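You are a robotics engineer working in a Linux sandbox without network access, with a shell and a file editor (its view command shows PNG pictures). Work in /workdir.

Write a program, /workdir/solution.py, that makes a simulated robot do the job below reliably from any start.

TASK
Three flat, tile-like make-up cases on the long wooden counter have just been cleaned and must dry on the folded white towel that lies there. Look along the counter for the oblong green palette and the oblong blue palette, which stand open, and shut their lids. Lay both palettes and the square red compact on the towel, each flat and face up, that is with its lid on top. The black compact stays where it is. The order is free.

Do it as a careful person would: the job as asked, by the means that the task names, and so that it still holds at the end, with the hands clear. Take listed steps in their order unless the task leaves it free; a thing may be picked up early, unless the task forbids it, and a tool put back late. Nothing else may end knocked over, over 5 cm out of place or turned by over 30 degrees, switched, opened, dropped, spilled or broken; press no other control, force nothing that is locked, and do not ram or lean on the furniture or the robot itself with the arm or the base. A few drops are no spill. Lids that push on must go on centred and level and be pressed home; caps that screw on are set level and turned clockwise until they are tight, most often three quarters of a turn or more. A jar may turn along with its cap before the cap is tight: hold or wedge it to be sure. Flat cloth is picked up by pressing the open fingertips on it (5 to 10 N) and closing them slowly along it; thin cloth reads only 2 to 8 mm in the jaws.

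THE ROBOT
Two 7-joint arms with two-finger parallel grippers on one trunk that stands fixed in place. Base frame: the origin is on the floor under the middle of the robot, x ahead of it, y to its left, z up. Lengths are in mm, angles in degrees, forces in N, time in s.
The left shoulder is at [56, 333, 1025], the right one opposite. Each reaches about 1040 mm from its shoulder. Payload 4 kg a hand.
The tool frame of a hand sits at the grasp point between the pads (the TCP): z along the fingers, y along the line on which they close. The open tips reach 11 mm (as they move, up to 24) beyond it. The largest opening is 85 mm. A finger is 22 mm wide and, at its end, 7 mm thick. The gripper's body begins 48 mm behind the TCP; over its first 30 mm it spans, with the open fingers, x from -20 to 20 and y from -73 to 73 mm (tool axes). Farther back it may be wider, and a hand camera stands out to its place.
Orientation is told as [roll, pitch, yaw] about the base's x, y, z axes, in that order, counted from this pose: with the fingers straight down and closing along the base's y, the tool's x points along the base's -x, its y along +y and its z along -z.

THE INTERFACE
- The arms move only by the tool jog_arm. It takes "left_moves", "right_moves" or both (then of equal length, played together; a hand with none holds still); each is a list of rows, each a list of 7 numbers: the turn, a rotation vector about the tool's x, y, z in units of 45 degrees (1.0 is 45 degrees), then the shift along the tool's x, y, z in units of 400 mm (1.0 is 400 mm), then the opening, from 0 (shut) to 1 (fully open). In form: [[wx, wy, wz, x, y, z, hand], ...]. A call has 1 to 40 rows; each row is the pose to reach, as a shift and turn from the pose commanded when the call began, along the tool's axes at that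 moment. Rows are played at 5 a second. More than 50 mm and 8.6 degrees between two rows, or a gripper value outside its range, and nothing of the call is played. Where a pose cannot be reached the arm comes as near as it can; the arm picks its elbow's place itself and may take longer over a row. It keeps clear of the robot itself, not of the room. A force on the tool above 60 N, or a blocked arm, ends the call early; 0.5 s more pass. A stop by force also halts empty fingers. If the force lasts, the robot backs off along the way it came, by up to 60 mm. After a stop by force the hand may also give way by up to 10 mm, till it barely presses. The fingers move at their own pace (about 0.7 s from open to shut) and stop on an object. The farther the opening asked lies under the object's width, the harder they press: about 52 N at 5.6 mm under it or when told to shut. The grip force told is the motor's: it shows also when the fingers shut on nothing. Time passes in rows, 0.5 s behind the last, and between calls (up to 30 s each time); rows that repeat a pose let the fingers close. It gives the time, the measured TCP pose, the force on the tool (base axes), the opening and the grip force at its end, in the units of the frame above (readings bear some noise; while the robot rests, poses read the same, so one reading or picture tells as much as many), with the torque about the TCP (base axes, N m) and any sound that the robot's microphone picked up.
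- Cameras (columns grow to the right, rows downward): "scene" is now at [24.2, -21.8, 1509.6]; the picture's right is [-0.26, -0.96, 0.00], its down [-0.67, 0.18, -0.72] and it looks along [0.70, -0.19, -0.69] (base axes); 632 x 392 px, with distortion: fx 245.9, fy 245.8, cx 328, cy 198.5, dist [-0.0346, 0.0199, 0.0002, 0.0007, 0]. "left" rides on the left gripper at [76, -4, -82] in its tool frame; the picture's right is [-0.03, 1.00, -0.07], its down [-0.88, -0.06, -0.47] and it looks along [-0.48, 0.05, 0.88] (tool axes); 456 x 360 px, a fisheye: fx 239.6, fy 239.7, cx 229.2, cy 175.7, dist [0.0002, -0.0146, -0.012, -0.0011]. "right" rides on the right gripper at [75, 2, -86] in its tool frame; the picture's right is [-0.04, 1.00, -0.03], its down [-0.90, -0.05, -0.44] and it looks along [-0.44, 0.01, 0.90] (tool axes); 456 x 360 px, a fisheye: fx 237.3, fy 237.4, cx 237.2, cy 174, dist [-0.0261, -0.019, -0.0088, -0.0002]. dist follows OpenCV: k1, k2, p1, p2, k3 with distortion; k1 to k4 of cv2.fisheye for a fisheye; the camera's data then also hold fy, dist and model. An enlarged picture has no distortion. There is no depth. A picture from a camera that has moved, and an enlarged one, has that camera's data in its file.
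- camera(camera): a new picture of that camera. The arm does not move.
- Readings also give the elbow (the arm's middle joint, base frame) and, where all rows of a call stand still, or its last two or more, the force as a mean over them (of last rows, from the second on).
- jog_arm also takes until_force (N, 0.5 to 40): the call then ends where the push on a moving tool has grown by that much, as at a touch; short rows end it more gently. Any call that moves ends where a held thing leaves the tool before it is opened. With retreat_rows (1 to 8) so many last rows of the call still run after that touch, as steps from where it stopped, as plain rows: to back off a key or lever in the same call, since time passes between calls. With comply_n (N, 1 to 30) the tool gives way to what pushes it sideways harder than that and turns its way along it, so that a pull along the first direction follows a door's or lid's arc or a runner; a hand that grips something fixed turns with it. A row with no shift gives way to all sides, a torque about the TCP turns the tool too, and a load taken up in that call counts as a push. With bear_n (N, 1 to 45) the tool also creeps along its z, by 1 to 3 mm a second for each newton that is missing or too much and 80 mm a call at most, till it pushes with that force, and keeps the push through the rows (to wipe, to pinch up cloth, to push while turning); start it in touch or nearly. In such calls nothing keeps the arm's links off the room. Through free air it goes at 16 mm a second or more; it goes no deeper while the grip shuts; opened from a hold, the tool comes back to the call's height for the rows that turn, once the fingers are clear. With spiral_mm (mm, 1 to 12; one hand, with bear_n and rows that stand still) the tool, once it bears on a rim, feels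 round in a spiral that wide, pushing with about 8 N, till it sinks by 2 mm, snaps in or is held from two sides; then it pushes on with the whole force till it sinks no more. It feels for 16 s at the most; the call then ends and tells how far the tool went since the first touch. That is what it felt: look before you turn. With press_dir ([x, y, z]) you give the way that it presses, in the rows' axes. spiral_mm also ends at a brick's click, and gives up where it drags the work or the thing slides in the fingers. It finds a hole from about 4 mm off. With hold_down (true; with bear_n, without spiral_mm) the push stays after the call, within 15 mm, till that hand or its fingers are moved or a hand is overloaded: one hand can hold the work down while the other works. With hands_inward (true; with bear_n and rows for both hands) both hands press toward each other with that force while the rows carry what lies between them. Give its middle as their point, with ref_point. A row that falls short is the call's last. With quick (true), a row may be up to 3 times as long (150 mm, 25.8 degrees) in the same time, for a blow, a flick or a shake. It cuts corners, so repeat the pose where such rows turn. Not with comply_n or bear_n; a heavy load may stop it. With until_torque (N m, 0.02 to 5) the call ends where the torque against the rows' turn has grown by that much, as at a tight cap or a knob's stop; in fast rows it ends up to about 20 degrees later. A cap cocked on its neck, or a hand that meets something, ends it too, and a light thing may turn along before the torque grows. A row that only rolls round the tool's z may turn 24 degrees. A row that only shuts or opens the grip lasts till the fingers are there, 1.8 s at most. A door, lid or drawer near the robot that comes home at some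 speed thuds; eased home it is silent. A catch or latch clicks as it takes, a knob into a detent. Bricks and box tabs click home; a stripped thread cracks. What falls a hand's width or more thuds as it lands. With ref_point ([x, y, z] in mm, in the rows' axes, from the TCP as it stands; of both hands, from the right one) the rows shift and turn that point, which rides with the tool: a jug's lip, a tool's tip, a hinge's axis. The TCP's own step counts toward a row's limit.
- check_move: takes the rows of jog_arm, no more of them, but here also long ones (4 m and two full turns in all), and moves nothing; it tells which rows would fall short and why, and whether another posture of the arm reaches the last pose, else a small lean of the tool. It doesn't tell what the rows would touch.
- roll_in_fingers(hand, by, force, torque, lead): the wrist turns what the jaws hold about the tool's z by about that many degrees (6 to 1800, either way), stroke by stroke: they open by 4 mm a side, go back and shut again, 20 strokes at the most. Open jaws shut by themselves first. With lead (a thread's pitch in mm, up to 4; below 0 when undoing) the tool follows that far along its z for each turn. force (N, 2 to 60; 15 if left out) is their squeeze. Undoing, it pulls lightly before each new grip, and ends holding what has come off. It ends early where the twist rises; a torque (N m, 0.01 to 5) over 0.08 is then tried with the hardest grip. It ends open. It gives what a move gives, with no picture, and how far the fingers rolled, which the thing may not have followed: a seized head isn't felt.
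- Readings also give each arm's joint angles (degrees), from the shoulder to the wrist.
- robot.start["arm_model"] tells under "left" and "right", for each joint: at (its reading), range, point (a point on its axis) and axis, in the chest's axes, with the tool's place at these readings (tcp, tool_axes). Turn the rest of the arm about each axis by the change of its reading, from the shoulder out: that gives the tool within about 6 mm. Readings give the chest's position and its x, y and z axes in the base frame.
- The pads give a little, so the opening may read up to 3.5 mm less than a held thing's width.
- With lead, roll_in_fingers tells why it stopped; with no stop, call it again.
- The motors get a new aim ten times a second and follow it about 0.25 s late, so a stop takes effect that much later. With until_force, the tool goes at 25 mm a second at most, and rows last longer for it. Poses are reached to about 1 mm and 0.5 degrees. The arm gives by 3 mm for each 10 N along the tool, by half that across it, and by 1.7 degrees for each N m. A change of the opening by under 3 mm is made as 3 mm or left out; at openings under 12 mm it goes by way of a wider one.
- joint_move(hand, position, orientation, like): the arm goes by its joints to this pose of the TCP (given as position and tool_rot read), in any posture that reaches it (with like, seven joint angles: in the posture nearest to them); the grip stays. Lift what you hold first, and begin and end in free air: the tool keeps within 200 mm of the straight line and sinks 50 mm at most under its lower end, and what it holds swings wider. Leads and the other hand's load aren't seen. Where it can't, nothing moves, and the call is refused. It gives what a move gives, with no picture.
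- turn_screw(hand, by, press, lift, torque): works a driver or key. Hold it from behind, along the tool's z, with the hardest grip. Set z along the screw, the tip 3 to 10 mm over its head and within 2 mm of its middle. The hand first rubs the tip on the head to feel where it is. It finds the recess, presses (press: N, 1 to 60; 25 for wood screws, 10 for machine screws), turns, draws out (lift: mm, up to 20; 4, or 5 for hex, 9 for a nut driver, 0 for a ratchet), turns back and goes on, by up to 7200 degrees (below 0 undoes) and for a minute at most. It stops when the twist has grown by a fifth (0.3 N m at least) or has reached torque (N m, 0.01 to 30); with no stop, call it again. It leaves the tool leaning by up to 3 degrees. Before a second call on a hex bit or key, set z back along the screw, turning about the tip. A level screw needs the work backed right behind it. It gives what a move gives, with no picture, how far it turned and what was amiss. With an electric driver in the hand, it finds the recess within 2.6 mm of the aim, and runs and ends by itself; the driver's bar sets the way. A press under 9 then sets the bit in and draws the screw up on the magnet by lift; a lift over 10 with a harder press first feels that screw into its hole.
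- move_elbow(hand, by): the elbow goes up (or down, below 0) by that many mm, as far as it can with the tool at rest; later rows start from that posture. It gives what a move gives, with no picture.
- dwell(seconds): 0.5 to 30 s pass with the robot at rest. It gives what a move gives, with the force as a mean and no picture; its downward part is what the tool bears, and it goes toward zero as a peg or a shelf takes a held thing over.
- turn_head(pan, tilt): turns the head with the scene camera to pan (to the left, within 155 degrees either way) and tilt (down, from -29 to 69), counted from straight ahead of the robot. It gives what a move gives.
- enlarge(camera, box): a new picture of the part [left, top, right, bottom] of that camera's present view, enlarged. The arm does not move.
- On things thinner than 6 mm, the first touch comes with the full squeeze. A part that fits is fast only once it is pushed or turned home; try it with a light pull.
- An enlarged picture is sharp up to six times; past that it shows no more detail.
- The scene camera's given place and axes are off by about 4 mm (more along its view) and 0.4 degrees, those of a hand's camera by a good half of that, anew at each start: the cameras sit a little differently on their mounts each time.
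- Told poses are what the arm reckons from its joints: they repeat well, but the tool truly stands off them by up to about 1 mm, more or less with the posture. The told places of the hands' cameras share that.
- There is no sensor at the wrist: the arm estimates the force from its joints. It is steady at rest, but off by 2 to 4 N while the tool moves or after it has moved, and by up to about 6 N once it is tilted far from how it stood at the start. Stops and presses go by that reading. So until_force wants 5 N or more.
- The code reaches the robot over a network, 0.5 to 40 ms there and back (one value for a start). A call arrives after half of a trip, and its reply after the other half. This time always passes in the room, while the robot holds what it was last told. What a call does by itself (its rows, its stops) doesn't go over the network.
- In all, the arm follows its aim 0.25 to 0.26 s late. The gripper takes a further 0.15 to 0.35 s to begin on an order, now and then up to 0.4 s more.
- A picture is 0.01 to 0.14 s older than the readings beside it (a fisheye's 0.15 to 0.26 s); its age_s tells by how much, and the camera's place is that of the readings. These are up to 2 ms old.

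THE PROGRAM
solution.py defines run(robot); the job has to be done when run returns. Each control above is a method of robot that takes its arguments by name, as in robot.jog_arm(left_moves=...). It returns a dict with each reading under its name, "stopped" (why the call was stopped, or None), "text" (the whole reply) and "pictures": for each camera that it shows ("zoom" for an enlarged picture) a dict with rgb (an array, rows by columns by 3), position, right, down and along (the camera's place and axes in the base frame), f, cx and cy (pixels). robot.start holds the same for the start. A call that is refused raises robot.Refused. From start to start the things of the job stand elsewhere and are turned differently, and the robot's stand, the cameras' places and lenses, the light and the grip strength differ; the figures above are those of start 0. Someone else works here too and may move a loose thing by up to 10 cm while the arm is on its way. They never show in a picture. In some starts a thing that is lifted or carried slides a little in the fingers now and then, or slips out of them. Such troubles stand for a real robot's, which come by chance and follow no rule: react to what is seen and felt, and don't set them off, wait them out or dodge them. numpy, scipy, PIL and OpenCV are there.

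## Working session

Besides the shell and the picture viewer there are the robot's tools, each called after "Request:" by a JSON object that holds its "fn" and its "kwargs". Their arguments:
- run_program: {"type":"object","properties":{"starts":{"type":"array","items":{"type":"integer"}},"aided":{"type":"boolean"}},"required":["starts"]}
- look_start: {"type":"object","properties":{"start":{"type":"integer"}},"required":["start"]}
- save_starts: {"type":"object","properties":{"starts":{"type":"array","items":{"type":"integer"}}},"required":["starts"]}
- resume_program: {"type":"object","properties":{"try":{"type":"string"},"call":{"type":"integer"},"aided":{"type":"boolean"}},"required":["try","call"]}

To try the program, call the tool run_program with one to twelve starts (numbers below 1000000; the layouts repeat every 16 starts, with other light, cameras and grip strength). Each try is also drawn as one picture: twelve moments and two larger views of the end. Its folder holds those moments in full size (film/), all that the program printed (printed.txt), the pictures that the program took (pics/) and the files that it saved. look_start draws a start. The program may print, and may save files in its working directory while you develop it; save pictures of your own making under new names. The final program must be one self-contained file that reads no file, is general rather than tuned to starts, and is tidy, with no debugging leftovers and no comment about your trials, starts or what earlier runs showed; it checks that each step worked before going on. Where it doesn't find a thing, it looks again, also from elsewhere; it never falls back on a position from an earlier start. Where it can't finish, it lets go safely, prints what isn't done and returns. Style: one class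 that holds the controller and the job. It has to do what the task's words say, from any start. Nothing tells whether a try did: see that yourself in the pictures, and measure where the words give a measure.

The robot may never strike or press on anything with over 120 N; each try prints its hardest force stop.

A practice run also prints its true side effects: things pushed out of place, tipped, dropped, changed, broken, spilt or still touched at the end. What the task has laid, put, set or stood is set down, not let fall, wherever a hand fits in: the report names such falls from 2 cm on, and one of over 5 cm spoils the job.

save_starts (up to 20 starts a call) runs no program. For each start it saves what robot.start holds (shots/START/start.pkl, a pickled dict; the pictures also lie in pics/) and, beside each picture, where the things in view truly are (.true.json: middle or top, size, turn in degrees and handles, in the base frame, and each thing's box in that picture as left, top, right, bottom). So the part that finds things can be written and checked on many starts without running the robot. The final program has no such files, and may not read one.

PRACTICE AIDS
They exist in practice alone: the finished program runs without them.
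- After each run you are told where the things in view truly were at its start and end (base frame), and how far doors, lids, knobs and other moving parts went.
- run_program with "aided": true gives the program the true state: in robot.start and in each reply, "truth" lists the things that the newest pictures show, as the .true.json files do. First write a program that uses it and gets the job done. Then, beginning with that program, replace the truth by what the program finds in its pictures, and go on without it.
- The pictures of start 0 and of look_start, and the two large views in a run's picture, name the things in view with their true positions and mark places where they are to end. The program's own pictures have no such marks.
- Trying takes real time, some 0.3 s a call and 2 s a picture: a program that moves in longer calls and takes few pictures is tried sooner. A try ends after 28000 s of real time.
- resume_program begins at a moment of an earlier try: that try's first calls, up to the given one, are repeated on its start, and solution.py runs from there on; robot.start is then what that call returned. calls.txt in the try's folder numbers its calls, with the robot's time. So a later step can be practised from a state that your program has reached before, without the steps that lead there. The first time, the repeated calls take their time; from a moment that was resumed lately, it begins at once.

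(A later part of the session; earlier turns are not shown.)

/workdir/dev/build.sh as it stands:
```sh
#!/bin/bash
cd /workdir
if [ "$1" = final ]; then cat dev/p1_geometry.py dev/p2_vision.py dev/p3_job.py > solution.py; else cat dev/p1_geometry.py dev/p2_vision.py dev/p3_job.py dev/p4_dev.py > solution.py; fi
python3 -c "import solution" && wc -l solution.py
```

```bash
cd /workdir && grep -n -B12 -A8 'left the tool' runs/025_start89/log.txt | cut -c1-215 | head -110
```

```text
99- 151.6 #92 p22   jog l 1  [565.7, 225.7, 893.7] [0.2, 22.0, 122.7] F [-1.0, -0.1, 1.5] w 84.7 g0 q [-21, 34, -32, 101, -1, 35, 53]  
100- 151.6 #93 p23 track_case 0.98 gre err(-1.5 -1.2 -1.3 y-0.3 W-0.6 l0.0/-0)
101- 151.6 #93 p23 confirm gre(591 187 832 y303 W59.4 l0) -> gre err(-1.5 -1.2 -1.3 y-0.3 W-0.6 l0.0/-0) 
102- 152.8 #94 p23   jog l 3  [575.0, 211.7, 868.3] [0.2, 22.0, 122.8] F [-0.9, 1.2, 1.3] w 84.7 g0 q [-17, 37, -30, 101, 0, 32, 52]  
103- 155.6 #95 p23   jog l 14 6.0 [575.2, 211.4, 846.4] [0.0, 21.9, 122.9] F [-3.0, 0.5, 4.8] w 84.0 g6 q [-16, 39, -29, 102, 1, 29, 52] STOP stopped in row 11 (left hand): the force on the tool changed by as much a
104- 156.7 #96 p23   jog l 12 6.0 [575.2, 211.5, 847.1] [0.0, 21.9, 122.9] F [-1.1, 0.1, 0.3] w 82.5 g0 q [-16, 39, -29, 102, 1, 29, 52] STOP stopped in row 3 (left hand): the force on the tool changed by as much as
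105- 156.7 #96 p23 feel [575.3 211.1 828.8] -> True 
106- 156.7 #96 p23 set_level 832.01 -> None 
107- 157.4 #97 p23   jog l 1  [575.5, 210.8, 856.1] [-0.3, 22.2, 122.7] F [-0.5, -0.6, -0.1] w 82.5 g0 q [-17, 38, -29, 102, 1, 29, 52]  
108- 159.3 #98 p23   jog l 4  [575.4, 210.7, 856.3] [-0.3, 22.3, 122.7] F [-0.6, -0.6, -0.3] w 59.9 g80 q [-17, 38, -30, 102, 1, 29, 52]  
109- 159.3 #98 p23 pick_up gre(591 187 832 y303 W59.4 l0) -> [gre(592 186 832 y303 W59.4 l0) fn] 
110- 159.3 #98 p23 plan_spot  -> [0.00 gre(684 -102 916 y362 W59.4 l0)] (0.0s)
111: 161.2 #99 p23   jog l 30  [576.8, 207.5, 968.4] [-0.1, 21.7, 122.2] F [-0.4, 1.0, -0.2] w 0.0 g18 q [-18, 29, -32, 92, -2, 48, 50] STOP stopped in row 7 (left hand): the held thing left the tool; the commanded 
112: 161.2 #99 p23 !! carry the hand did not arrive (stopped in row 7 (left hand): the held thing left the tool; the commanded pose is now the measured one)
113: 161.2 #99 p23 !! lay_on_towel the hand did not arrive (stopped in row 7 (left hand): the held thing left the tool; the commanded pose is now the measured one)
114- 162.7 #100 p23   jog l 4  [567.4, 222.9, 1015.4] [-0.1, 21.8, 122.2] F [-2.3, 0.8, 0.1] w 0.0 g60 q [-22, 25, -34, 89, -4, 55, 52]  
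115- 165.2 #101 p23   jog l 10  [470.5, 232.6, 1056.6] [0.0, 20.1, 166.6] F [-0.6, 1.2, 0.7] w 85.1 g0 q [-11, 3, -26, 105, 2, 52, -2]  
116- 166.0 #102 p23   jog l 1  [472.2, 232.3, 1056.5] [-0.1, 20.0, 167.0] F [-2.2, 1.7, 1.3] w 85.1 g0 q [-11, 4, -26, 105, 3, 52, -3]  
117- 166.0 #103 p24 fit_case 1.00 gre err(-2.1 -0.3 -1.0 y-0.4 W-0.7 l0.0/-0)
118- 166.0 #103 p24 find green palette -> gre err(-2.1 -0.3 -1.0 y-0.4 W-0.7 l0.0/-0) 
119- 166.0 #103 p24 plan_grasp  -> [0.00 grasp_pose[0, 22, [-24, 0, 0]]] (0.0s)
120- 171.2 #104 p24   jog l 16  [574.4, 239.3, 893.7] [0.3, 22.0, 107.8] F [-1.5, -0.3, 0.8] w 85.1 g0 q [-23, 38, -33, 94, -1, 45, 71]  
121- 171.9 #105 p24   jog l 1  [574.2, 240.8, 893.5] [0.2, 22.0, 107.8] F [-1.0, -0.4, 0.8] w 85.1 g0 q [-23, 38, -33, 94, -1, 45, 71]  
122- 171.9 #106 p25 track_case 1.00 gre err(-1.3 -0.3 -1.0 y-0.6 W-0.7 l0.0/-0)
123- 171.9 #106 p25 confirm gre(589 197 832 y288 W59.3 l0) -> gre err(-1.3 -0.3 -1.0 y-0.6 W-0.7 l0.0/-0) 
124- 172.9 #107 p25   jog l 2  [580.7, 225.3, 868.4] [-0.3, 22.2, 107.2] F [-1.8, 1.3, 0.9] w 85.1 g0 q [-21, 41, -32, 94, 0, 41, 70]  
125- 175.6 #108 p25   jog l 14 6.0 [581.0, 225.6, 846.2] [-0.1, 22.2, 107.2] F [-0.8, 0.4, 2.8] w 85.1 g1 q [-20, 43, -32, 95, 0, 38, 70] STOP stopped in row 11 (left hand): the force on the tool changed by as much 
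126- 177.0 #109 p25   jog l 12 6.0 [581.1, 226.1, 847.3] [0.1, 21.4, 107.6] F [-2.2, 0.7, 3.8] w 82.5 g1 q [-20, 43, -31, 95, 1, 39, 69] STOP stopped in row 4 (left hand): the force on the tool changed by as much as
127- 177.0 #109 p25 feel [580.7 225.4 829.1] -> True 
128- 177.0 #109 p25 set_level 832.24 -> None 
129- 177.7 #110 p25   jog l 1  [580.8, 225.2, 855.1] [-0.2, 22.1, 107.5] F [-0.2, 1.2, -1.3] w 82.5 g0 q [-20, 42, -32, 95, 0, 39, 70]  
130- 179.6 #111 p25   jog l 4  [581.0, 225.2, 855.2] [-0.1, 22.4, 107.2] F [-1.0, 1.4, -0.9] w 59.9 g80 q [-21, 42, -32, 95, 0, 39, 70]  
131- 179.6 #111 p25 pick_up gre(589 197 832 y288 W59.3 l0) -> [gre(590 197 832 y287 W59.3 l0) fn] 
132- 179.6 #111 p25 plan_spot  -> [0.00 gre(684 -102 916 y362 W59.3 l0)] (0.0s)
133: 182.0 #112 p25   jog l 33  [596.7, 149.0, 969.3] [-0.1, 21.4, 101.6] F [0.8, 0.2, 1.2] w 0.0 g14 q [-11, 37, -34, 79, 1, 59, 63] STOP stopped in row 8 (left hand): the held thing left the tool; the commanded po
134: 182.0 #112 p25 !! carry the hand did not arrive (stopped in row 8 (left hand): the held thing left the tool; the commanded pose is now the measured one)
135: 182.0 #112 p25 !! lay_on_towel the hand did not arrive (stopped in row 8 (left hand): the held thing left the tool; the commanded pose is now the measured one)
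136- 183.3 #113 p25   jog l 4  [592.6, 167.2, 1015.8] [-0.2, 21.4, 101.7] F [-0.2, 0.4, -0.5] w 0.0 g65 q [-14, 34, -35, 75, 0, 66, 64]  
137- 186.4 #114 p25   jog l 13  [494.1, 183.1, 1058.3] [0.1, 20.0, 161.3] F [-0.3, -0.7, -1.5] w 85.1 g0 q [0, 8, -21, 100, 4, 53, -4]  
138- 187.2 #115 p25   jog l 1  [494.1, 183.0, 1055.9] [0.1, 20.0, 161.7] F [-1.6, -0.8, 0.2] w 85.1 g0 q [0, 8, -21, 100, 5, 52, -4]  
139- 187.2 #116 p26 fit_case 1.00 gre err(-1.7 -0.6 -0.8 y-0.2 W-0.3 l0.0/-0)
140- 189.9 #117 p26   jog l 4  [435.7, 146.0, 1057.9] [-0.3, 20.0, 154.1] F [-2.4, 1.2, 0.3] w 85.1 g0 q [3, 3, -24, 105, 2, 52, -2]  
141- 190.7 #118 p26   jog l 1  [436.0, 146.2, 1056.7] [-0.2, 19.9, 153.6] F [-1.5, 1.5, 2.1] w 85.1 g0 q [3, 3, -24, 106, 2, 52, -1]  
142- 190.7 #119 p27 fit_case 1.00 gre err(-3.1 -1.2 -0.8 y-0.1 W-0.5 l0.0/-0)
143- 190.7 #119 p27 track_case 1.00 gre err(-3.1 -1.2 -0.8 y-0.1 W-0.5 l0.0/-0)
--
148- 196.3 #121 p27   jog l 1  [580.6, 242.0, 893.8] [0.0, 22.1, 103.9] F [-2.4, 0.3, 0.5] w 85.1 g0 q [-20, 38, -28, 91, -6, 48, 78]  
149- 196.3 #122 p28 track_case 0.99 gre err(-1.5 -0.4 -0.8 y-0.3 W-0.8 l0.0/-0)
150- 196.3 #122 p28 confirm gre(592 198 832 y284 W59.5 l0) -> gre err(-1.5 -0.4 -0.8 y-0.3 W-0.5 l0.0/-0) 
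151- 197.3 #123 p28   jog l 2  [585.9, 227.8, 869.3] [0.1, 22.1, 103.9] F [-1.5, -0.1, 1.7] w 85.1 g0 q [-18, 41, -27, 92, -5, 44, 78]  
152- 200.0 #124 p28   jog l 14 6.0 [587.0, 227.8, 847.4] [0.0, 22.1, 103.9] F [-1.3, -1.2, 1.4] w 82.5 g2 q [-18, 43, -27, 92, -5, 42, 78] STOP stopped in row 11 (left hand): the force on the tool changed by as much
153- 201.3 #125 p28   jog l 13 6.0 [586.9, 227.9, 847.3] [0.1, 22.1, 103.9] F [-1.2, -0.4, 0.7] w 82.5 g1 q [-18, 43, -27, 92, -5, 42, 78] STOP stopped in row 4 (left hand): the force on the tool changed by as much 
154- 201.3 #125 p28 feel [586.4 227.8 829.3] -> True 
155- 201.3 #125 p28 set_level 832.23 -> None 
156- 202.1 #126 p28   jog l 1  [586.1, 227.9, 856.4] [-0.2, 21.6, 103.8] F [0.4, -0.7, 1.0] w 82.5 g0 q [-17, 42, -27, 92, -5, 43, 77]  
157- 204.0 #127 p28   jog l 4  [586.1, 227.8, 856.4] [-0.2, 21.6, 103.4] F [1.0, 0.0, 0.7] w 59.9 g80 q [-18, 42, -27, 92, -5, 43, 78]  
158- 204.0 #127 p28 pick_up gre(592 198 832 y284 W59.5 l0) -> [gre(594 199 832 y284 W59.5 l0) fn] 
159- 204.0 #127 p28 plan_spot  -> [0.00 gre(684 -102 916 y362 W59.5 l0)] (0.0s)
160: 206.0 #128 p28   jog l 34  [586.6, 228.5, 956.0] [0.3, 22.3, 103.8] F [-1.2, 0.0, 0.2] w 0.0 g17 q [-19, 35, -29, 84, -6, 58, 75] STOP stopped in row 6 (left hand): the held thing left the tool; the commanded p
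161: 206.0 #128 p28 !! carry the hand did not arrive (stopped in row 6 (left hand): the held thing left the tool; the commanded pose is now the measured one)
162: 206.0 #128 p28 !! lay_on_towel the hand did not arrive (stopped in row 6 (left hand): the held thing left the tool; the commanded pose is now the measured one)
163- 207.3 #129 p28   jog l 4  [582.2, 247.6, 1002.4] [0.2, 22.3, 103.7] F [-0.4, -0.8, -0.8] w 0.0 g66 q [-21, 32, -29, 80, -7, 65, 76]  
164- 210.8 #130 p28   jog l 15  [480.4, 247.9, 1056.8] [0.0, 20.0, 169.4] F [0.0, 1.5, -0.2] w 85.1 g0 q [-6, 4, -18, 104, 2, 52, -2]  
165- 211.6 #131 p28   jog l 1  [480.4, 248.6, 1057.2] [0.0, 20.0, 169.2] F [0.1, 0.8, 0.1] w 85.1 g0 q [-6, 4, -18, 104, 2, 52, -2]  
166- 211.6 #132 p29 fit_case 1.00 gre err(-1.8 0.3 -0.8 y0.1 W-0.9 l0.0/-0)
167- 211.6 #132 p29 find green palette -> gre err(-1.8 0.3 -0.8 y0.1 W-0.9 l0.0/-0) 
168- 211.6 #132 p29 plan_grasp  -> [0.00 grasp_pose[0, 22, [-24, 0, 0]]] (0.0s)
169- 217.3 #133 p29   jog l 17  [583.0, 242.9, 893.6] [0.0, 22.0, 104.1] F [-0.2, -1.8, 0.9] w 85.1 g0 q [-20, 38, -27, 91, -7, 48, 79]  
170- 218.0 #134 p29   jog l 1  [582.7, 242.9, 894.0] [-0.1, 22.0, 104.1] F [-0.1, -1.6, 1.1] w 85.1 g0 q [-20, 38, -27, 91, -7, 48, 79]  
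```

```bash
cd /workdir && cat dev/slips.py; for d in runs/0*; do [ -f $d/printed.txt ] && n=$(grep -c 'left the tool\|slipped' $d/printed.txt) && [ $n -gt 0 ] && echo -n "${d#runs/}:$n "; done; echo; sed -n 170,192p runs/025_start89/log.txt | cut -c1-200; grep -n 'STOP' runs/025_start93/log.txt | grep -v 'changed by' | cut -c1-260
```

```text
exec(open('/workdir/dev/lib.py').read())
import re
for run in sorted(os.path.basename(r) for a in sys.argv[1:] for r in glob.glob('/workdir/runs/'+a+'*')):
    try: L=open(f'/workdir/runs/{run}/log.txt').read().split('\n'); d=load(run)
    except Exception: continue
    tw=None
    for p in d['pics']:
        for f in p['fits']:
            if f[0]=='fit_towel' and tw is None and f[2]>.5: tw=Thing(*f[3])
    for k,l in enumerate(L):
        if 'jog' in l and 'held thing left' in l:
            pos=np.array(eval(re.search(r'\[[^]]*\]',l).group())); row=re.search(r'row (\d+)',l).group(1); n=re.search(r'jog . (\d+)',l).group(1)
            nxt=[x for x in L[k:] if ' find ' in x][0]; i=int(nxt.split()[2][1:]); f=d['pics'][i]['fits'][0]; c=Thing(*f[3])
            print(run,c.name[:3],'row',row,'/',n,'hand inset %.0f h %.0f'%(inset(tw,pos),pos[2]-tw.z),'-> inset %.0f z %.0f r %.2f moved %.0f p%d'%(inset(tw,foot(c)),c.z-tw.z,f[2],np.hypot(*(foot(c)-pos)[:2]),i))
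009_start3:1 010_start14:1 010_start2:1 010_start5:2 011_start12:1 012_start35:2 012_start37:1 012_start38:2 012_start39:1 012_start45:1 014_start49:1 016_start69:1 018_start76:2 019_start82:1 019_start86:1 020_start471939:1 020_start584250:1 020_start819989:1 020_start873810:1 021_start584250:1 025_start89:3 
 218.0 #134 p29   jog l 1  [582.7, 242.9, 894.0] [-0.1, 22.0, 104.1] F [-0.1, -1.6, 1.1] w 85.1 g0 q [-20, 38, -27, 91, -7, 48, 79]  
 218.0 #135 p30 track_case 0.99 gre err(-1.0 -0.0 -0.8 y-0.1 W-0.9 l0.0/-0)
 218.0 #135 p30 confirm gre(594 198 832 y284 W59.1 l0) -> gre err(-1.0 -0.0 -0.8 y-0.1 W-0.9 l0.0/-0) 
 219.3 #136 p30   jog l 2  [588.1, 227.0, 869.9] [0.1, 21.9, 104.0] F [-2.2, -0.6, 2.0] w 85.1 g0 q [-17, 41, -26, 91, -6, 45, 78]  
 222.1 #137 p30   jog l 14 6.0 [587.9, 226.5, 846.1] [0.1, 22.0, 104.1] F [-1.4, -0.3, 3.0] w 85.1 g0 q [-17, 43, -26, 92, -6, 42, 78] STOP stopped in row 11 (left hand): the force on the tool changed
 223.3 #138 p30   jog l 12 6.0 [587.8, 227.0, 847.2] [0.1, 22.0, 104.0] F [-1.4, 0.0, 2.8] w 82.5 g0 q [-17, 43, -26, 92, -6, 42, 78] STOP stopped in row 3 (left hand): the force on the tool changed b
 223.3 #138 p30 feel [587.7 227.2 829.4] -> True 
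 223.3 #138 p30 set_level 831.99 -> None 
 224.0 #139 p30   jog l 1  [587.5, 227.3, 855.9] [0.0, 22.0, 104.0] F [-1.0, 0.5, -0.7] w 82.5 g0 q [-17, 42, -26, 92, -6, 43, 78]  
 226.1 #140 p30   jog l 4  [587.6, 227.2, 856.1] [0.0, 22.0, 103.7] F [-0.7, 1.2, -0.7] w 59.9 g80 q [-17, 42, -26, 92, -6, 43, 78]  
 226.1 #140 p30 pick_up gre(594 198 832 y284 W59.1 l0) -> [gre(595 198 832 y284 W59.1 l0) fn] 
 226.1 #140 p30 plan_spot  -> [0.00 gre(684 -102 916 y362 W59.1 l0)] (0.0s)
 234.3 #141 p30   jog l 34  [653.9, -103.1, 956.4] [-0.1, 21.9, -177.6] F [-1.3, 0.7, 1.4] w 59.9 g79 q [44, 53, 6, 43, 11, 68, -46]  
 234.3 #141 p30 carry gre(595 198 832 y284 W59.1 l0) -> None 
 235.3 #143 p31 fit_towel 1.00 tow err(-8.5 -2.4 -0.0 y-0.9 W-20.0 l0.0/0) L1.5 top-3.2
 235.3 #144 p32 SAG 0.2 raw 4.2 sup 0.94 gap 59.9 exp gre err(-1.0 0.3 5.4 y0.5 W-0.9 l0.0/0) seen gre err(-0.9 0.4 1.1 y0.5 W-0.9 l0.0/0)
 237.3 #145 p32   jog l 5 8 [653.5, -103.9, 940.1] [-0.1, 22.2, -177.6] F [-1.6, 0.8, 3.5] w 59.9 g79 q [45, 53, 6, 46, 11, 65, -47]  
 239.2 #146 p32   jog l 4  [653.8, -103.7, 938.9] [0.0, 22.2, -177.6] F [-1.5, 0.8, 0.9] w 73.6 g0 q [45, 53, 6, 46, 11, 65, -47]  
 240.8 #147 p32   jog l 5  [634.5, -103.9, 984.7] [0.0, 22.2, -177.6] F [-1.2, 1.5, -0.9] w 73.6 g0 q [46, 50, 6, 45, 11, 70, -47]  
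 240.8 #147 p32 lay_on_towel gre(594 198 832 y284 W59.1 l0) -> None 
 243.3 #148 p32   jog l 10  [617.0, -55.9, 1084.7] [0.4, 20.1, 145.6] F [-1.6, 0.4, -0.2] w 85.1 g0 q [31, 38, -7, 49, 5, 73, -2]  
 244.0 #149 p32   jog l 1  [617.2, -55.9, 1084.8] [-0.1, 19.9, 145.4] F [-2.2, -0.1, -1.0] w 85.1 g0 q [32, 38, -7, 48, 6, 74, -3]  
 244.0 #150 p33 fit_case 0.99 gre err(-1.6 0.2 -0.2 y0.2 W-1.2 l0.0/-0)
215: 291.3 #167 p38   jog l 9 bear38 [703.6, 385.9, 868.5] [-0.5, 0.4, -169.6] F [-1.2, -1.6, 2.0] w 0.0 g86 q [-9, 55, -11, 52, 10, 73, -10] STOP stopped in row 3 (left hand): the force on the tool passed its limit at 60 N (the readings click
```

View /workdir/runs/025_start89/film.png

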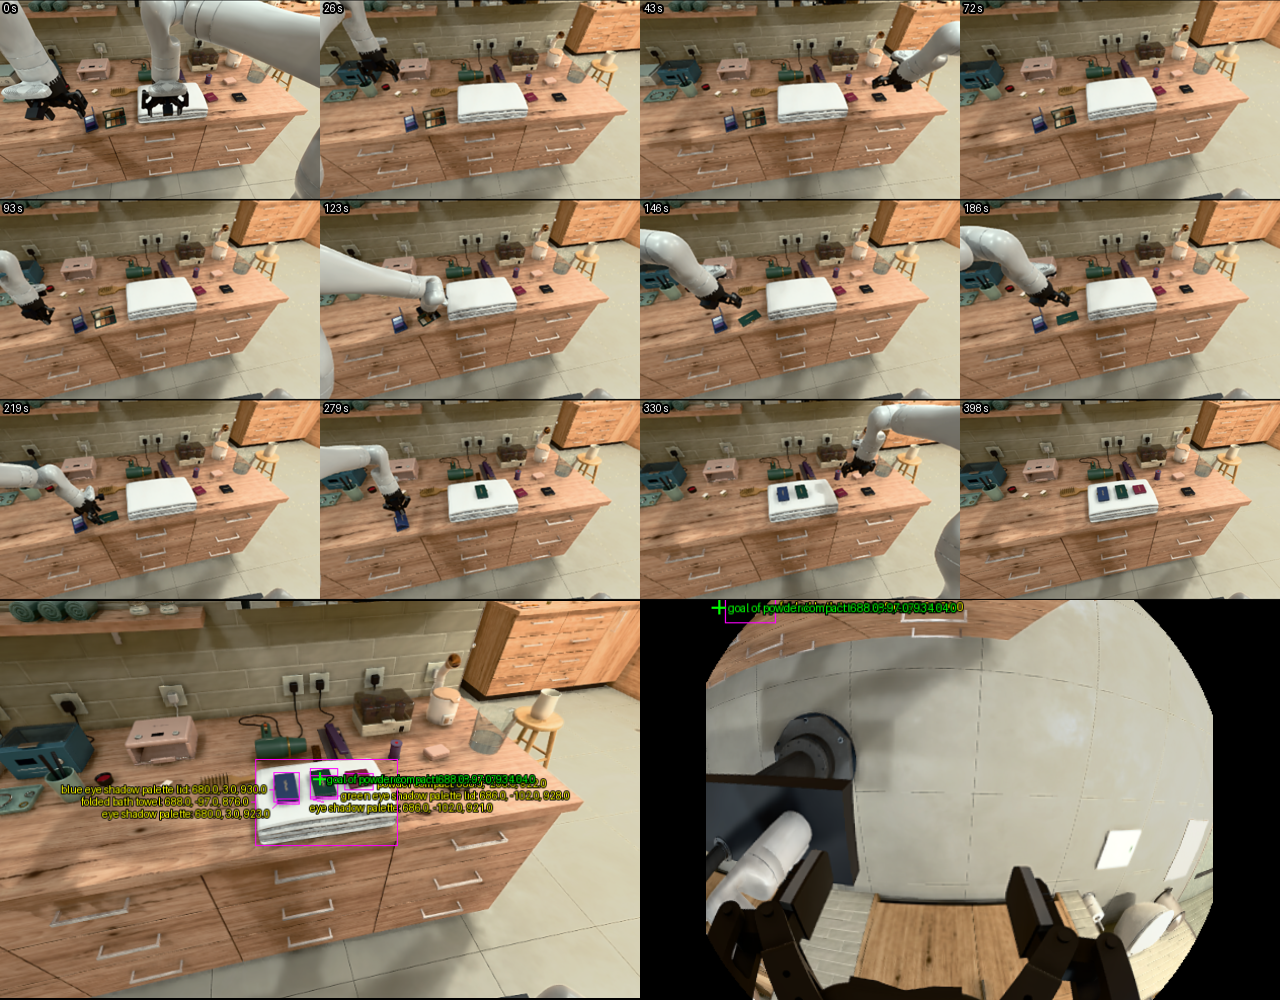

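```bash
cd /workdir && dev/build.sh final && cp solution.py dev/final_v2.py && diff dev/final_v1.py dev/final_v2.py; awk '{ if (length>m) m=length } END {print m}' solution.py; grep -n "open(\|pickle\|imwrite\|truth" solution.py; python3 -c "
import random
random.seed(77)
print([random.randrange(6000,62000)*16+k for k in range(8)])"
```

```text
1509 solution.py
1088a1089,1095
>     def sag(self, case):
>         """By how much, at the least, a held case has slid down in the fingers from where it should be."""
>         view = self.hand_view(foot(case), 95)
>         image = edge_image(view, likeness(view, case.name))
>         seen = refine(view, image, case, {"x": 6, "y": 6, "z": 6}, (10, 6, 3, 2))
>         return np.clip(case.z - seen.z - 4, 0, 12) if support(view, image, seen, 1.5) > 0.6 else 0
> 
1411c1418,1419
<         self.jog([raised(hold(spot), -2)], step=4, until_force=8)
---
>         down = raised(hold(spot), self.sag(shifted(spot, self.pose.position - hold(spot).position)))
>         self.jog([raised(down, -2)], step=4, until_force=8)
1414c1422
<         if self.pose.position[2] < hold(spot).position[2] + 10:
---
>         if self.pose.position[2] < down.position[2] + 10:
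116
[933920, 360993, 437730, 302899, 348164, 298501, 958518, 216647]
```

Request:
{"fn": "run_program", "kwargs": {"starts": [357148,776509,150382,260479,933920,360993,437730,302899,348164,298501,958518,216647]}}

```text
start 357148: the program ran to its end; ended at 367 s after 212 calls; force stops 0; side effects: none; picture: runs/026_start357148/film.png
truly, at the start (base frame, mm): green eye shadow palette lid middle [600.0, 383.0, 873.0], turned to 105.5 degrees (shut 0.0, open 115.0); eye shadow palette middle [636.0, 360.0, 838.0], turned 57.0 degrees; folded bath towel middle [632.0, 16.0, 878.0]; blue eye shadow palette lid middle [440.0, 550.0, 872.0], turned to 110.4 degrees (shut 0.0, open 115.0); eye shadow palette middle [485.0, 540.0, 838.0], turned 78.0 degrees; powder compact middle [592.0, -425.0, 838.0], turned -128.0 degrees
truly, at the end (base frame, mm): green eye shadow palette lid middle [639.0, 17.0, 930.0], turned to -0.0 degrees (shut 0.0, open 115.0); eye shadow palette middle [639.0, 17.0, 923.0], turned 1.0 degrees; folded bath towel middle [632.0, 16.0, 877.0]; blue eye shadow palette lid middle [637.0, 121.0, 931.0], turned to -0.0 degrees (shut 0.0, open 115.0); eye shadow palette middle [637.0, 121.0, 924.0], turned 1.0 degrees; powder compact middle [638.0, -86.0, 923.0], turned 1.0 degrees
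truly, parts that move: green eye shadow palette lid turns from 0 (shut) to 115 (open) degrees: 105.5 at the start, -0 to 106 on the way, -0 at the end; blue eye shadow palette lid turns from 0 (shut) to 115 (open) degrees: 110.4 at the start, -0 to 110.4 on the way, -0 at the end; nail lamp long key slides from 0 (shut) to 3 (open) mm: -0 at the start, -0 to -0 on the way, -0 at the end; nail lamp short key slides from 0 (shut) to 3 (open) mm: -0 at the start, -0 to -0 on the way, -0 at the end; red powder compact lid turns from 0 (shut) to 115 (open) degrees: -0 at the start, -0 to -0 on the way, -0 at the end; black powder compact lid turns from 0 (shut) to 115 (open) degrees: -0 at the start, -0 to -0 on the way, -0 at the end; grooming counter second top drawer slides from 0 (shut) to 480 (open) mm: 0 at the start, 0 to 0 on the way, 0 at the end; nail lamp tray slides from 0 (shut) to 110 (open) mm: 0 at the start, 0 to 0 on the way, 0 at the end
green palette: the hand did not arrive (stopped in row 13 (left hand): the held thing left the tool; the commanded pose is now the measured one)

start 776509: the program ran to its end; ended at 379 s after 223 calls; force stops 0; side effects: none; picture: runs/026_start776509/film.png
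truly, at the start (base frame, mm): green eye shadow palette lid middle [522.0, 320.0, 865.0], turned to 114.8 degrees (shut 0.0, open 115.0); eye shadow palette middle [540.0, 360.0, 835.0], turned 156.0 degrees; folded bath towel middle [672.0, -110.0, 876.0]; blue eye shadow palette lid middle [711.0, 328.0, 869.0], turned to 94.1 degrees (shut 0.0, open 115.0); eye shadow palette middle [706.0, 361.0, 835.0], turned -172.0 degrees; powder compact middle [771.0, -394.0, 836.0], turned 5.0 degrees; practice nail stand middle [800.0, 452.0, 846.0], turned 91.0 degrees; hairbrush middle [784.0, 194.0, 848.0], turned 130.0 degrees; practice nail stand middle [810.0, 348.0, 846.0], turned 116.0 degrees
truly, at the end (base frame, mm): green eye shadow palette lid middle [675.0, -106.0, 929.0], turned to -0.0 degrees (shut 0.0, open 115.0); eye shadow palette middle [675.0, -106.0, 922.0], turned -178.0 degrees; folded bath towel middle [672.0, -110.0, 875.0]; blue eye shadow palette lid middle [671.0, -1.0, 929.0], turned to -0.0 degrees (shut 0.0, open 115.0); eye shadow palette middle [671.0, -1.0, 922.0], turned -178.0 degrees; powder compact middle [678.0, -214.0, 923.0], turned -178.0 degrees
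truly, parts that move: green eye shadow palette lid turns from 0 (shut) to 115 (open) degrees: 114.8 at the start, -0 to 115 on the way, -0 at the end; blue eye shadow palette lid turns from 0 (shut) to 115 (open) degrees: 94.1 at the start, -0 to 94.2 on the way, -0 at the end; black powder compact lid turns from 0 (shut) to 115 (open) degrees: -0 at the start, -0 to -0 on the way, -0 at the end; red powder compact lid turns from 0 (shut) to 115 (open) degrees: -0 at the start, -0 to -0 on the way, -0 at the end; straightener arm turns from 9 (shut) to 0 (open) degrees: 9 at the start, 9 to 9 on the way, 9 at the end; roller set switch turns from 0 (shut) to 16 (open) degrees: -0 at the start, -0 to -0 on the way, -0 at the end; grooming counter second top drawer slides from 0 (shut) to 480 (open) mm: 0 at the start, 0 to 0 on the way, 0 at the end; ultrasonic cleaner start key slides from 0 (shut) to 3 (open) mm: -0 at the start, -0 to -0 on the way, -0 at the end
red compact: the hand did not arrive (stopped in row 6 (right hand): the held thing left the tool; the commanded pose is now the measured one)

start 150382: the program ran to its end; ended at 324 s after 186 calls; force stops 0; side effects: none; picture: runs/026_start150382/film.png
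truly, at the start (base frame, mm): green eye shadow palette lid middle [626.0, 159.0, 871.0], turned to 103.3 degrees (shut 0.0, open 115.0); eye shadow palette middle [587.0, 154.0, 837.0], turned -82.0 degrees; folded bath towel middle [660.0, -177.0, 877.0]; blue eye shadow palette lid middle [750.0, 524.0, 868.0], turned to 115.0 degrees (shut 0.0, open 115.0); eye shadow palette middle [795.0, 515.0, 837.0], turned 79.0 degrees; powder compact middle [602.0, -499.0, 838.0], turned 73.0 degrees
truly, at the end (base frame, mm): green eye shadow palette lid middle [661.0, -171.0, 927.0], turned to -0.0 degrees (shut 0.0, open 115.0); eye shadow palette middle [661.0, -171.0, 920.0], turned -6.0 degrees; folded bath towel middle [660.0, -177.0, 876.0]; blue eye shadow palette lid middle [674.0, -67.0, 927.0], turned to -0.0 degrees (shut 0.0, open 115.0); eye shadow palette middle [674.0, -67.0, 920.0], turned -6.0 degrees; powder compact middle [652.0, -277.0, 923.0], turned 174.0 degrees; black powder compact lid middle [638.0, -612.0, 845.0], turned to -0.0 degrees (shut 0.0, open 115.0)
truly, parts that move: green eye shadow palette lid turns from 0 (shut) to 115 (open) degrees: 103.3 at the start, -0 to 103.3 on the way, -0 at the end; blue eye shadow palette lid turns from 0 (shut) to 115 (open) degrees: 115 at the start, -0 to 115 on the way, -0 at the end; red powder compact lid turns from 0 (shut) to 115 (open) degrees: -0 at the start, -0 to -0 on the way, -0 at the end; black powder compact lid turns from 0 (shut) to 115 (open) degrees: -0 at the start, -0 to -0 on the way, -0 at the end; straightener arm turns from 9 (shut) to 0 (open) degrees: 9 at the start, 9 to 9 on the way, 9 at the end; ultrasonic cleaner start key slides from 0 (shut) to 3 (open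) mm: -0 at the start, -0 to -0 on the way, -0 at the end; grooming counter second top drawer slides from 0 (shut) to 480 (open) mm: 0 at the start, 0 to 0 on the way, 0 at the end; grooming counter third top drawer slides from 0 (shut) to 480 (open) mm: 0 at the start, 0 to 0 on the way, 0 at the end

start 260479: the program ran to its end; ended at 342 s after 202 calls; force stops 0; side effects: none; picture: runs/026_start260479/film.png
truly, at the start (base frame, mm): green eye shadow palette lid middle [634.0, 118.0, 888.0], turned to 105.9 degrees (shut 0.0, open 115.0); eye shadow palette middle [594.0, 133.0, 854.0], turned -111.0 degrees; folded bath towel middle [692.0, -127.0, 893.0]; blue eye shadow palette lid middle [659.0, 524.0, 889.0], turned to 100.0 degrees (shut 0.0, open 115.0); eye shadow palette middle [648.0, 486.0, 854.0], turned -16.0 degrees; powder compact middle [672.0, -385.0, 854.0], turned 17.0 degrees
truly, at the end (base frame, mm): green eye shadow palette lid middle [680.0, -122.0, 946.0], turned to -0.0 degrees (shut 0.0, open 115.0); eye shadow palette middle [680.0, -122.0, 939.0], turned 4.0 degrees; folded bath towel middle [692.0, -127.0, 892.0]; blue eye shadow palette lid middle [673.0, -18.0, 947.0], turned to -0.0 degrees (shut 0.0, open 115.0); eye shadow palette middle [673.0, -17.0, 939.0], turned 5.0 degrees; powder compact middle [689.0, -227.0, 938.0], turned 4.0 degrees
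truly, parts that move: green eye shadow palette lid turns from 0 (shut) to 115 (open) degrees: 105.9 at the start, -0 to 105.9 on the way, -0 at the end; blue eye shadow palette lid turns from 0 (shut) to 115 (open) degrees: 100 at the start, -0 to 100 on the way, -0 at the end; nail lamp short key slides from 0 (shut) to 3 (open) mm: -0 at the start, -0 to -0 on the way, -0 at the end; red powder compact lid turns from 0 (shut) to 115 (open) degrees: -0 at the start, -0 to -0 on the way, -0 at the end; black powder compact lid turns from 0 (shut) to 115 (open) degrees: -0 at the start, -0 to -0 on the way, -0 at the end; straightener arm turns from 9 (shut) to 0 (open) degrees: 9 at the start, 9 to 9 on the way, 9 at the end; grooming counter second top drawer slides from 0 (shut) to 480 (open) mm: 0 at the start, 0 to 0 on the way, 0 at the end; grooming counter third top drawer slides from 0 (shut) to 480 (open) mm: 0 at the start, 0 to 0 on the way, 0 at the end

start 933920: the program ran to its end; ended at 375 s after 237 calls; force stops 0; side effects: none; picture: runs/026_start933920/film.png
truly, at the start (base frame, mm): green eye shadow palette lid middle [584.0, 275.0, 877.0], turned to 104.2 degrees (shut 0.0, open 115.0); eye shadow palette middle [586.0, 238.0, 846.0], turned 4.0 degrees; folded bath towel middle [668.0, -128.0, 886.0]; blue eye shadow palette lid middle [694.0, 296.0, 879.0], turned to 92.9 degrees (shut 0.0, open 115.0); eye shadow palette middle [724.0, 306.0, 846.0], turned 110.0 degrees; powder compact middle [620.0, -479.0, 847.0], turned 97.0 degrees
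truly, at the end (base frame, mm): green eye shadow palette lid middle [669.0, -131.0, 936.0], turned to -0.0 degrees (shut 0.0, open 115.0); eye shadow palette middle [669.0, -131.0, 929.0], turned 0.0 degrees; folded bath towel middle [668.0, -128.0, 885.0]; blue eye shadow palette lid middle [671.0, -27.0, 936.0], turned to -0.0 degrees (shut 0.0, open 115.0); eye shadow palette middle [671.0, -27.0, 930.0], turned 179.0 degrees; powder compact middle [668.0, -237.0, 932.0], turned 179.0 degrees
truly, parts that move: green eye shadow palette lid turns from 0 (shut) to 115 (open) degrees: 104.2 at the start, -0 to 104.2 on the way, -0 at the end; blue eye shadow palette lid turns from 0 (shut) to 115 (open) degrees: 92.9 at the start, -0 to 92.9 on the way, -0 at the end; red powder compact lid turns from 0 (shut) to 115 (open) degrees: -0 at the start, -0 to -0 on the way, -0 at the end; black powder compact lid turns from 0 (shut) to 115 (open) degrees: -0 at the start, -0 to -0 on the way, -0 at the end; straightener arm turns from 9 (shut) to 0 (open) degrees: 9 at the start, 9 to 9 on the way, 9 at the end; roller set switch turns from 0 (shut) to 16 (open) degrees: -0 at the start, -0 to -0 on the way, -0 at the end; grooming counter second top drawer slides from 0 (shut) to 480 (open) mm: 0 at the start, 0 to 0 on the way, 0 at the end; grooming counter third top drawer slides from 0 (shut) to 480 (open) mm: 0 at the start, 0 to 0 on the way, 0 at the end
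green palette: the fingers came down on something

start 360993: the program ran to its end; ended at 386 s after 236 calls; force stops 0; side effects: none; picture: runs/026_start360993/film.png
truly, at the start (base frame, mm): green eye shadow palette lid middle [567.0, 140.0, 871.0], turned to 100.0 degrees (shut 0.0, open 115.0); eye shadow palette middle [572.0, 177.0, 837.0], turned 173.0 degrees; folded bath towel middle [658.0, -64.0, 877.0]; blue eye shadow palette lid middle [551.0, 471.0, 871.0], turned to 100.0 degrees (shut 0.0, open 115.0); eye shadow palette middle [589.0, 470.0, 837.0], turned 89.0 degrees; powder compact middle [724.0, -367.0, 837.0], turned 50.0 degrees
truly, at the end (base frame, mm): green eye shadow palette lid middle [662.0, -68.0, 927.0], turned to -0.0 degrees (shut 0.0, open 115.0); eye shadow palette middle [662.0, -68.0, 920.0], turned -173.0 degrees; folded bath towel middle [658.0, -64.0, 876.0]; blue eye shadow palette lid middle [650.0, 36.0, 927.0], turned to -0.0 degrees (shut 0.0, open 115.0); eye shadow palette middle [650.0, 36.0, 920.0], turned 7.0 degrees; powder compact middle [675.0, -174.0, 923.0], turned 8.0 degrees
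truly, parts that move: green eye shadow palette lid turns from 0 (shut) to 115 (open) degrees: 100 at the start, -0 to 100 on the way, -0 at the end; blue eye shadow palette lid turns from 0 (shut) to 115 (open) degrees: 100 at the start, 0 to 100.1 on the way, -0 at the end; nail lamp long key slides from 0 (shut) to 3 (open) mm: -0 at the start, -0 to -0 on the way, -0 at the end; nail lamp tray slides from 0 (shut) to 110 (open) mm: 0 at the start, 0 to 0 on the way, 0 at the end; nail lamp short key slides from 0 (shut) to 3 (open) mm: -0 at the start, -0 to -0 on the way, -0 at the end; red powder compact lid turns from 0 (shut) to 115 (open) degrees: -0 at the start, -0 to -0 on the way, -0 at the end; black powder compact lid turns from 0 (shut) to 115 (open) degrees: -0 at the start, -0 to -0 on the way, -0 at the end; straightener arm turns from 9 (shut) to 0 (open) degrees: 9 at the start, 9 to 9 on the way, 9 at the end
blue palette: the hand did not arrive (stopped in row 12 (left hand): the held thing left the tool; the commanded pose is now the measured one)
red compact: the hand did not arrive (stopped in row 10 (right hand): the held thing left the tool; the commanded pose is now the measured one)

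start 437730: the program ran to its end; ended at 309 s after 185 calls; force stops 0; side effects: none; picture: runs/026_start437730/film.png
truly, at the start (base frame, mm): green eye shadow palette lid middle [569.0, 108.0, 867.0], turned to 111.2 degrees (shut 0.0, open 115.0); eye shadow palette middle [586.0, 71.0, 837.0], turned 26.0 degrees; folded bath towel middle [650.0, -197.0, 877.0]; blue eye shadow palette lid middle [675.0, 385.0, 867.0], turned to 114.9 degrees (shut 0.0, open 115.0); eye shadow palette middle [709.0, 360.0, 837.0], turned 54.0 degrees; powder compact middle [707.0, -525.0, 838.0], turned -167.0 degrees
truly, at the end (base frame, mm): green eye shadow palette lid middle [630.0, -195.0, 927.0], turned to -0.0 degrees (shut 0.0, open 115.0); eye shadow palette middle [630.0, -195.0, 920.0], turned -3.0 degrees; folded bath towel middle [650.0, -197.0, 876.0]; blue eye shadow palette lid middle [648.0, -92.0, 928.0], turned to -0.0 degrees (shut 0.0, open 115.0); eye shadow palette middle [648.0, -92.0, 921.0], turned -2.0 degrees; powder compact middle [639.0, -299.0, 921.0], turned -2.0 degrees; black powder compact lid middle [626.0, -644.0, 846.0], turned to -0.0 degrees (shut 0.0, open 115.0); powder compact middle [627.0, -644.0, 838.0], turned -94.0 degrees
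truly, parts that move: green eye shadow palette lid turns from 0 (shut) to 115 (open) degrees: 111.2 at the start, -0 to 111.4 on the way, -0 at the end; blue eye shadow palette lid turns from 0 (shut) to 115 (open) degrees: 114.9 at the start, -0 to 114.9 on the way, -0 at the end; black powder compact lid turns from 0 (shut) to 115 (open) degrees: -0 at the start, -0 to -0 on the way, -0 at the end; red powder compact lid turns from 0 (shut) to 115 (open) degrees: -0 at the start, -0 to -0 on the way, -0 at the end; straightener arm turns from 9 (shut) to 0 (open) degrees: 9 at the start, 9 to 9 on the way, 9 at the end; roller set switch turns from 0 (shut) to 16 (open) degrees: -0 at the start, -0 to -0 on the way, -0 at the end; grooming counter second top drawer slides from 0 (shut) to 480 (open) mm: 0 at the start, 0 to 0 on the way, 0 at the end; nail lamp tray slides from 0 (shut) to 110 (open) mm: 0 at the start, 0 to 0 on the way, 0 at the end

start 302899: the program ran to its end; ended at 318 s after 193 calls; force stops 0; side effects: none; picture: runs/026_start302899/film.png
truly, at the start (base frame, mm): green eye shadow palette lid middle [610.0, 272.0, 867.0], turned to 112.4 degrees (shut 0.0, open 115.0); eye shadow palette middle [568.0, 289.0, 835.0], turned -113.0 degrees; folded bath towel middle [624.0, -172.0, 874.0]; blue eye shadow palette lid middle [660.0, 470.0, 871.0], turned to 91.4 degrees (shut 0.0, open 115.0); eye shadow palette middle [640.0, 441.0, 835.0], turned -34.0 degrees; powder compact middle [615.0, -458.0, 835.0], turned -176.0 degrees; practice nail stand middle [831.0, 439.0, 844.0], turned 69.0 degrees
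truly, at the end (base frame, mm): green eye shadow palette lid middle [620.0, -174.0, 926.0], turned to -0.0 degrees (shut 0.0, open 115.0); eye shadow palette middle [620.0, -174.0, 918.0], turned 166.0 degrees; folded bath towel middle [624.0, -172.0, 873.0]; blue eye shadow palette lid middle [647.0, -74.0, 926.0], turned to -0.0 degrees (shut 0.0, open 115.0); eye shadow palette middle [647.0, -74.0, 919.0], turned -14.0 degrees; powder compact middle [598.0, -274.0, 919.0], turned 165.0 degrees
truly, parts that move: green eye shadow palette lid turns from 0 (shut) to 115 (open) degrees: 112.4 at the start, -0 to 112.4 on the way, -0 at the end; blue eye shadow palette lid turns from 0 (shut) to 115 (open) degrees: 91.4 at the start, -0 to 91.6 on the way, -0 at the end; nail lamp short key slides from 0 (shut) to 3 (open) mm: -0 at the start, -0 to -0 on the way, -0 at the end; nail lamp long key slides from 0 (shut) to 3 (open) mm: -0 at the start, -0 to -0 on the way, -0 at the end; red powder compact lid turns from 0 (shut) to 115 (open) degrees: -0 at the start, -0 to -0 on the way, -0 at the end; black powder compact lid turns from 0 (shut) to 115 (open) degrees: -0 at the start, -0 to -0 on the way, -0 at the end; straightener arm turns from 9 (shut) to 0 (open) degrees: 9 at the start, 9 to 9 on the way, 9 at the end; ultrasonic cleaner start key slides from 0 (shut) to 3 (open) mm: -0 at the start, -0 to -0 on the way, -0 at the end
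blue palette: it is not where it was

start 348164: the program ran to its end; ended at 407 s after 231 calls; force stops 0; side effects: none; picture: runs/026_start348164/film.png
truly, at the start (base frame, mm): green eye shadow palette lid middle [603.0, 228.0, 870.0], turned to 114.1 degrees (shut 0.0, open 115.0); eye shadow palette middle [643.0, 212.0, 840.0], turned 69.0 degrees; folded bath towel middle [612.0, -158.0, 880.0]; blue eye shadow palette lid middle [667.0, 587.0, 873.0], turned to 97.3 degrees (shut 0.0, open 115.0); eye shadow palette middle [698.0, 601.0, 840.0], turned 114.0 degrees; powder compact middle [535.0, -410.0, 840.0], turned 18.0 degrees
truly, at the end (base frame, mm): green eye shadow palette lid middle [628.0, -158.0, 932.0], turned to -0.0 degrees (shut 0.0, open 115.0); eye shadow palette middle [628.0, -158.0, 926.0], turned -12.0 degrees; folded bath towel middle [612.0, -158.0, 879.0]; blue eye shadow palette lid middle [650.0, -54.0, 933.0], turned to -0.0 degrees (shut 0.0, open 115.0); eye shadow palette middle [650.0, -55.0, 926.0], turned 169.0 degrees; powder compact middle [606.0, -260.0, 925.0], turned -11.0 degrees
truly, parts that move: green eye shadow palette lid turns from 0 (shut) to 115 (open) degrees: 114.1 at the start, -0 to 114.1 on the way, -0 at the end; blue eye shadow palette lid turns from 0 (shut) to 115 (open) degrees: 97.3 at the start, -0 to 97.3 on the way, -0 at the end; red powder compact lid turns from 0 (shut) to 115 (open) degrees: -0 at the start, -0 to -0 on the way, -0 at the end; black powder compact lid turns from 0 (shut) to 115 (open) degrees: -0 at the start, -0 to -0 on the way, -0 at the end; straightener arm turns from 9 (shut) to 0 (open) degrees: 9 at the start, 9 to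 9 on the way, 9 at the end; ultrasonic cleaner start key slides from 0 (shut) to 3 (open) mm: -0 at the start, -0 to -0 on the way, -0 at the end; grooming counter second top drawer slides from 0 (shut) to 480 (open) mm: 0 at the start, 0 to 0 on the way, 0 at the end; grooming counter third top drawer slides from 0 (shut) to 480 (open) mm: 0 at the start, 0 to 0 on the way, 0 at the end
red compact: it is not where it was

start 298501: the program ran to its end; ended at 394 s after 240 calls; force stops 0; side effects: none; picture: runs/026_start298501/film.png
truly, at the start (base frame, mm): green eye shadow palette lid middle [589.0, 353.0, 887.0], turned to 100.0 degrees (shut 0.0, open 115.0); eye shadow palette middle [572.0, 318.0, 851.0], turned -26.0 degrees; folded bath towel middle [651.0, -85.0, 891.0]; blue eye shadow palette lid middle [549.0, 421.0, 885.0], turned to 109.7 degrees (shut 0.0, open 115.0); eye shadow palette middle [532.0, 463.0, 851.0], turned -159.0 degrees; powder compact middle [755.0, -336.0, 852.0], turned 101.0 degrees
truly, at the end (base frame, mm): green eye shadow palette lid middle [636.0, -82.0, 945.0], turned to -0.0 degrees (shut 0.0, open 115.0); eye shadow palette middle [636.0, -82.0, 937.0], turned 4.0 degrees; folded bath towel middle [651.0, -85.0, 890.0]; blue eye shadow palette lid middle [632.0, 22.0, 945.0], turned to -0.0 degrees (shut 0.0, open 115.0); eye shadow palette middle [632.0, 22.0, 938.0], turned -176.0 degrees; powder compact middle [641.0, -186.0, 936.0], turned -177.0 degrees
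truly, parts that move: green eye shadow palette lid turns from 0 (shut) to 115 (open) degrees: 100 at the start, -0 to 100 on the way, -0 at the end; blue eye shadow palette lid turns from 0 (shut) to 115 (open) degrees: 109.7 at the start, -0 to 109.7 on the way, -0 at the end; nail lamp long key slides from 0 (shut) to 3 (open) mm: -0 at the start, -0 to -0 on the way, -0 at the end; nail lamp tray slides from 0 (shut) to 110 (open) mm: 0 at the start, 0 to 0 on the way, 0 at the end; nail lamp short key slides from 0 (shut) to 3 (open) mm: -0 at the start, -0 to -0 on the way, -0 at the end; black powder compact lid turns from 0 (shut) to 115 (open) degrees: -0 at the start, -0 to -0 on the way, -0 at the end; red powder compact lid turns from 0 (shut) to 115 (open) degrees: -0 at the start, -0 to -0 on the way, -0 at the end; straightener arm turns from 9 (shut) to 0 (open) degrees: 9 at the start, 9 to 9 on the way, 9 at the end
green palette: the fingers did not come to rest on the lid

start 958518: the program ran to its end; ended at 318 s after 196 calls; force stops 0; side effects: none; picture: runs/026_start958518/film.png
truly, at the start (base frame, mm): green eye shadow palette lid middle [596.0, 345.0, 884.0], turned to 93.4 degrees (shut 0.0, open 115.0); eye shadow palette middle [562.0, 345.0, 849.0], turned -90.0 degrees; folded bath towel middle [621.0, -139.0, 889.0]; blue eye shadow palette lid middle [686.0, 327.0, 885.0], turned to 89.0 degrees (shut 0.0, open 115.0); eye shadow palette middle [706.0, 352.0, 849.0], turned 142.0 degrees; powder compact middle [557.0, -454.0, 850.0], turned 178.0 degrees
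truly, at the end (base frame, mm): green eye shadow palette lid middle [614.0, -144.0, 942.0], turned to -0.0 degrees (shut 0.0, open 115.0); eye shadow palette middle [614.0, -144.0, 935.0], turned 6.0 degrees; folded bath towel middle [621.0, -139.0, 888.0]; blue eye shadow palette lid middle [603.0, -38.0, 943.0], turned to -0.0 degrees (shut 0.0, open 115.0); eye shadow palette middle [603.0, -38.0, 935.0], turned -174.0 degrees; powder compact middle [624.0, -247.0, 935.0], turned 6.0 degrees
truly, parts that move: green eye shadow palette lid turns from 0 (shut) to 115 (open) degrees: 93.4 at the start, -0 to 93.4 on the way, -0 at the end; blue eye shadow palette lid turns from 0 (shut) to 115 (open) degrees: 89 at the start, -0 to 90 on the way, -0 at the end; red powder compact lid turns from 0 (shut) to 115 (open) degrees: -0 at the start, -0 to -0 on the way, -0 at the end; black powder compact lid turns from 0 (shut) to 115 (open) degrees: -0 at the start, -0 to -0 on the way, -0 at the end; straightener arm turns from 9 (shut) to 0 (open) degrees: 9 at the start, 9 to 9 on the way, 9 at the end; grooming counter third top drawer slides from 0 (shut) to 480 (open) mm: 0 at the start, 0 to 0 on the way, 0 at the end; grooming counter second top drawer slides from 0 (shut) to 480 (open) mm: 0 at the start, 0 to 0 on the way, 0 at the end; nail lamp tray slides from 0 (shut) to 110 (open) mm: 0 at the start, 0 to 0 on the way, 0 at the end
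green palette: it is not where it was

start 216647: the program ran to its end; ended at 318 s after 183 calls; force stops 0; side effects: none; picture: runs/026_start216647/film.png
truly, at the start (base frame, mm): green eye shadow palette lid middle [580.0, 116.0, 868.0], turned to 97.4 degrees (shut 0.0, open 115.0); eye shadow palette middle [547.0, 124.0, 836.0], turned -103.0 degrees; folded bath towel middle [688.0, -158.0, 876.0]; blue eye shadow palette lid middle [725.0, 459.0, 868.0], turned to 97.1 degrees (shut 0.0, open 115.0); eye shadow palette middle [699.0, 481.0, 836.0], turned -130.0 degrees; powder compact middle [624.0, -488.0, 837.0], turned -149.0 degrees
truly, at the end (base frame, mm): green eye shadow palette lid middle [679.0, -157.0, 929.0], turned to -0.0 degrees (shut 0.0, open 115.0); eye shadow palette middle [679.0, -157.0, 922.0], turned -24.0 degrees; folded bath towel middle [688.0, -158.0, 875.0]; blue eye shadow palette lid middle [654.0, -38.0, 928.0], turned to -0.0 degrees (shut 0.0, open 115.0); eye shadow palette middle [654.0, -38.0, 921.0], turned -175.0 degrees; powder compact middle [648.0, -266.0, 923.0], turned 5.0 degrees
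truly, parts that move: green eye shadow palette lid turns from 0 (shut) to 115 (open) degrees: 97.4 at the start, -0 to 97.4 on the way, -0 at the end; blue eye shadow palette lid turns from 0 (shut) to 115 (open) degrees: 97.1 at the start, -0 to 97.1 on the way, -0 at the end; nail lamp short key slides from 0 (shut) to 3 (open) mm: -0 at the start, -0 to -0 on the way, -0 at the end; nail lamp long key slides from 0 (shut) to 3 (open) mm: -0 at the start, -0 to -0 on the way, -0 at the end; red powder compact lid turns from 0 (shut) to 115 (open) degrees: -0 at the start, -0 to -0 on the way, -0 at the end; black powder compact lid turns from 0 (shut) to 115 (open) degrees: -0 at the start, -0 to -0 on the way, -0 at the end; straightener arm turns from 9 (shut) to 0 (open) degrees: 9 at the start, 9 to 9 on the way, 9 at the end; ultrasonic cleaner start key slides from 0 (shut) to 3 (open) mm: -0 at the start, -0 to -0 on the way, -0 at the end
```

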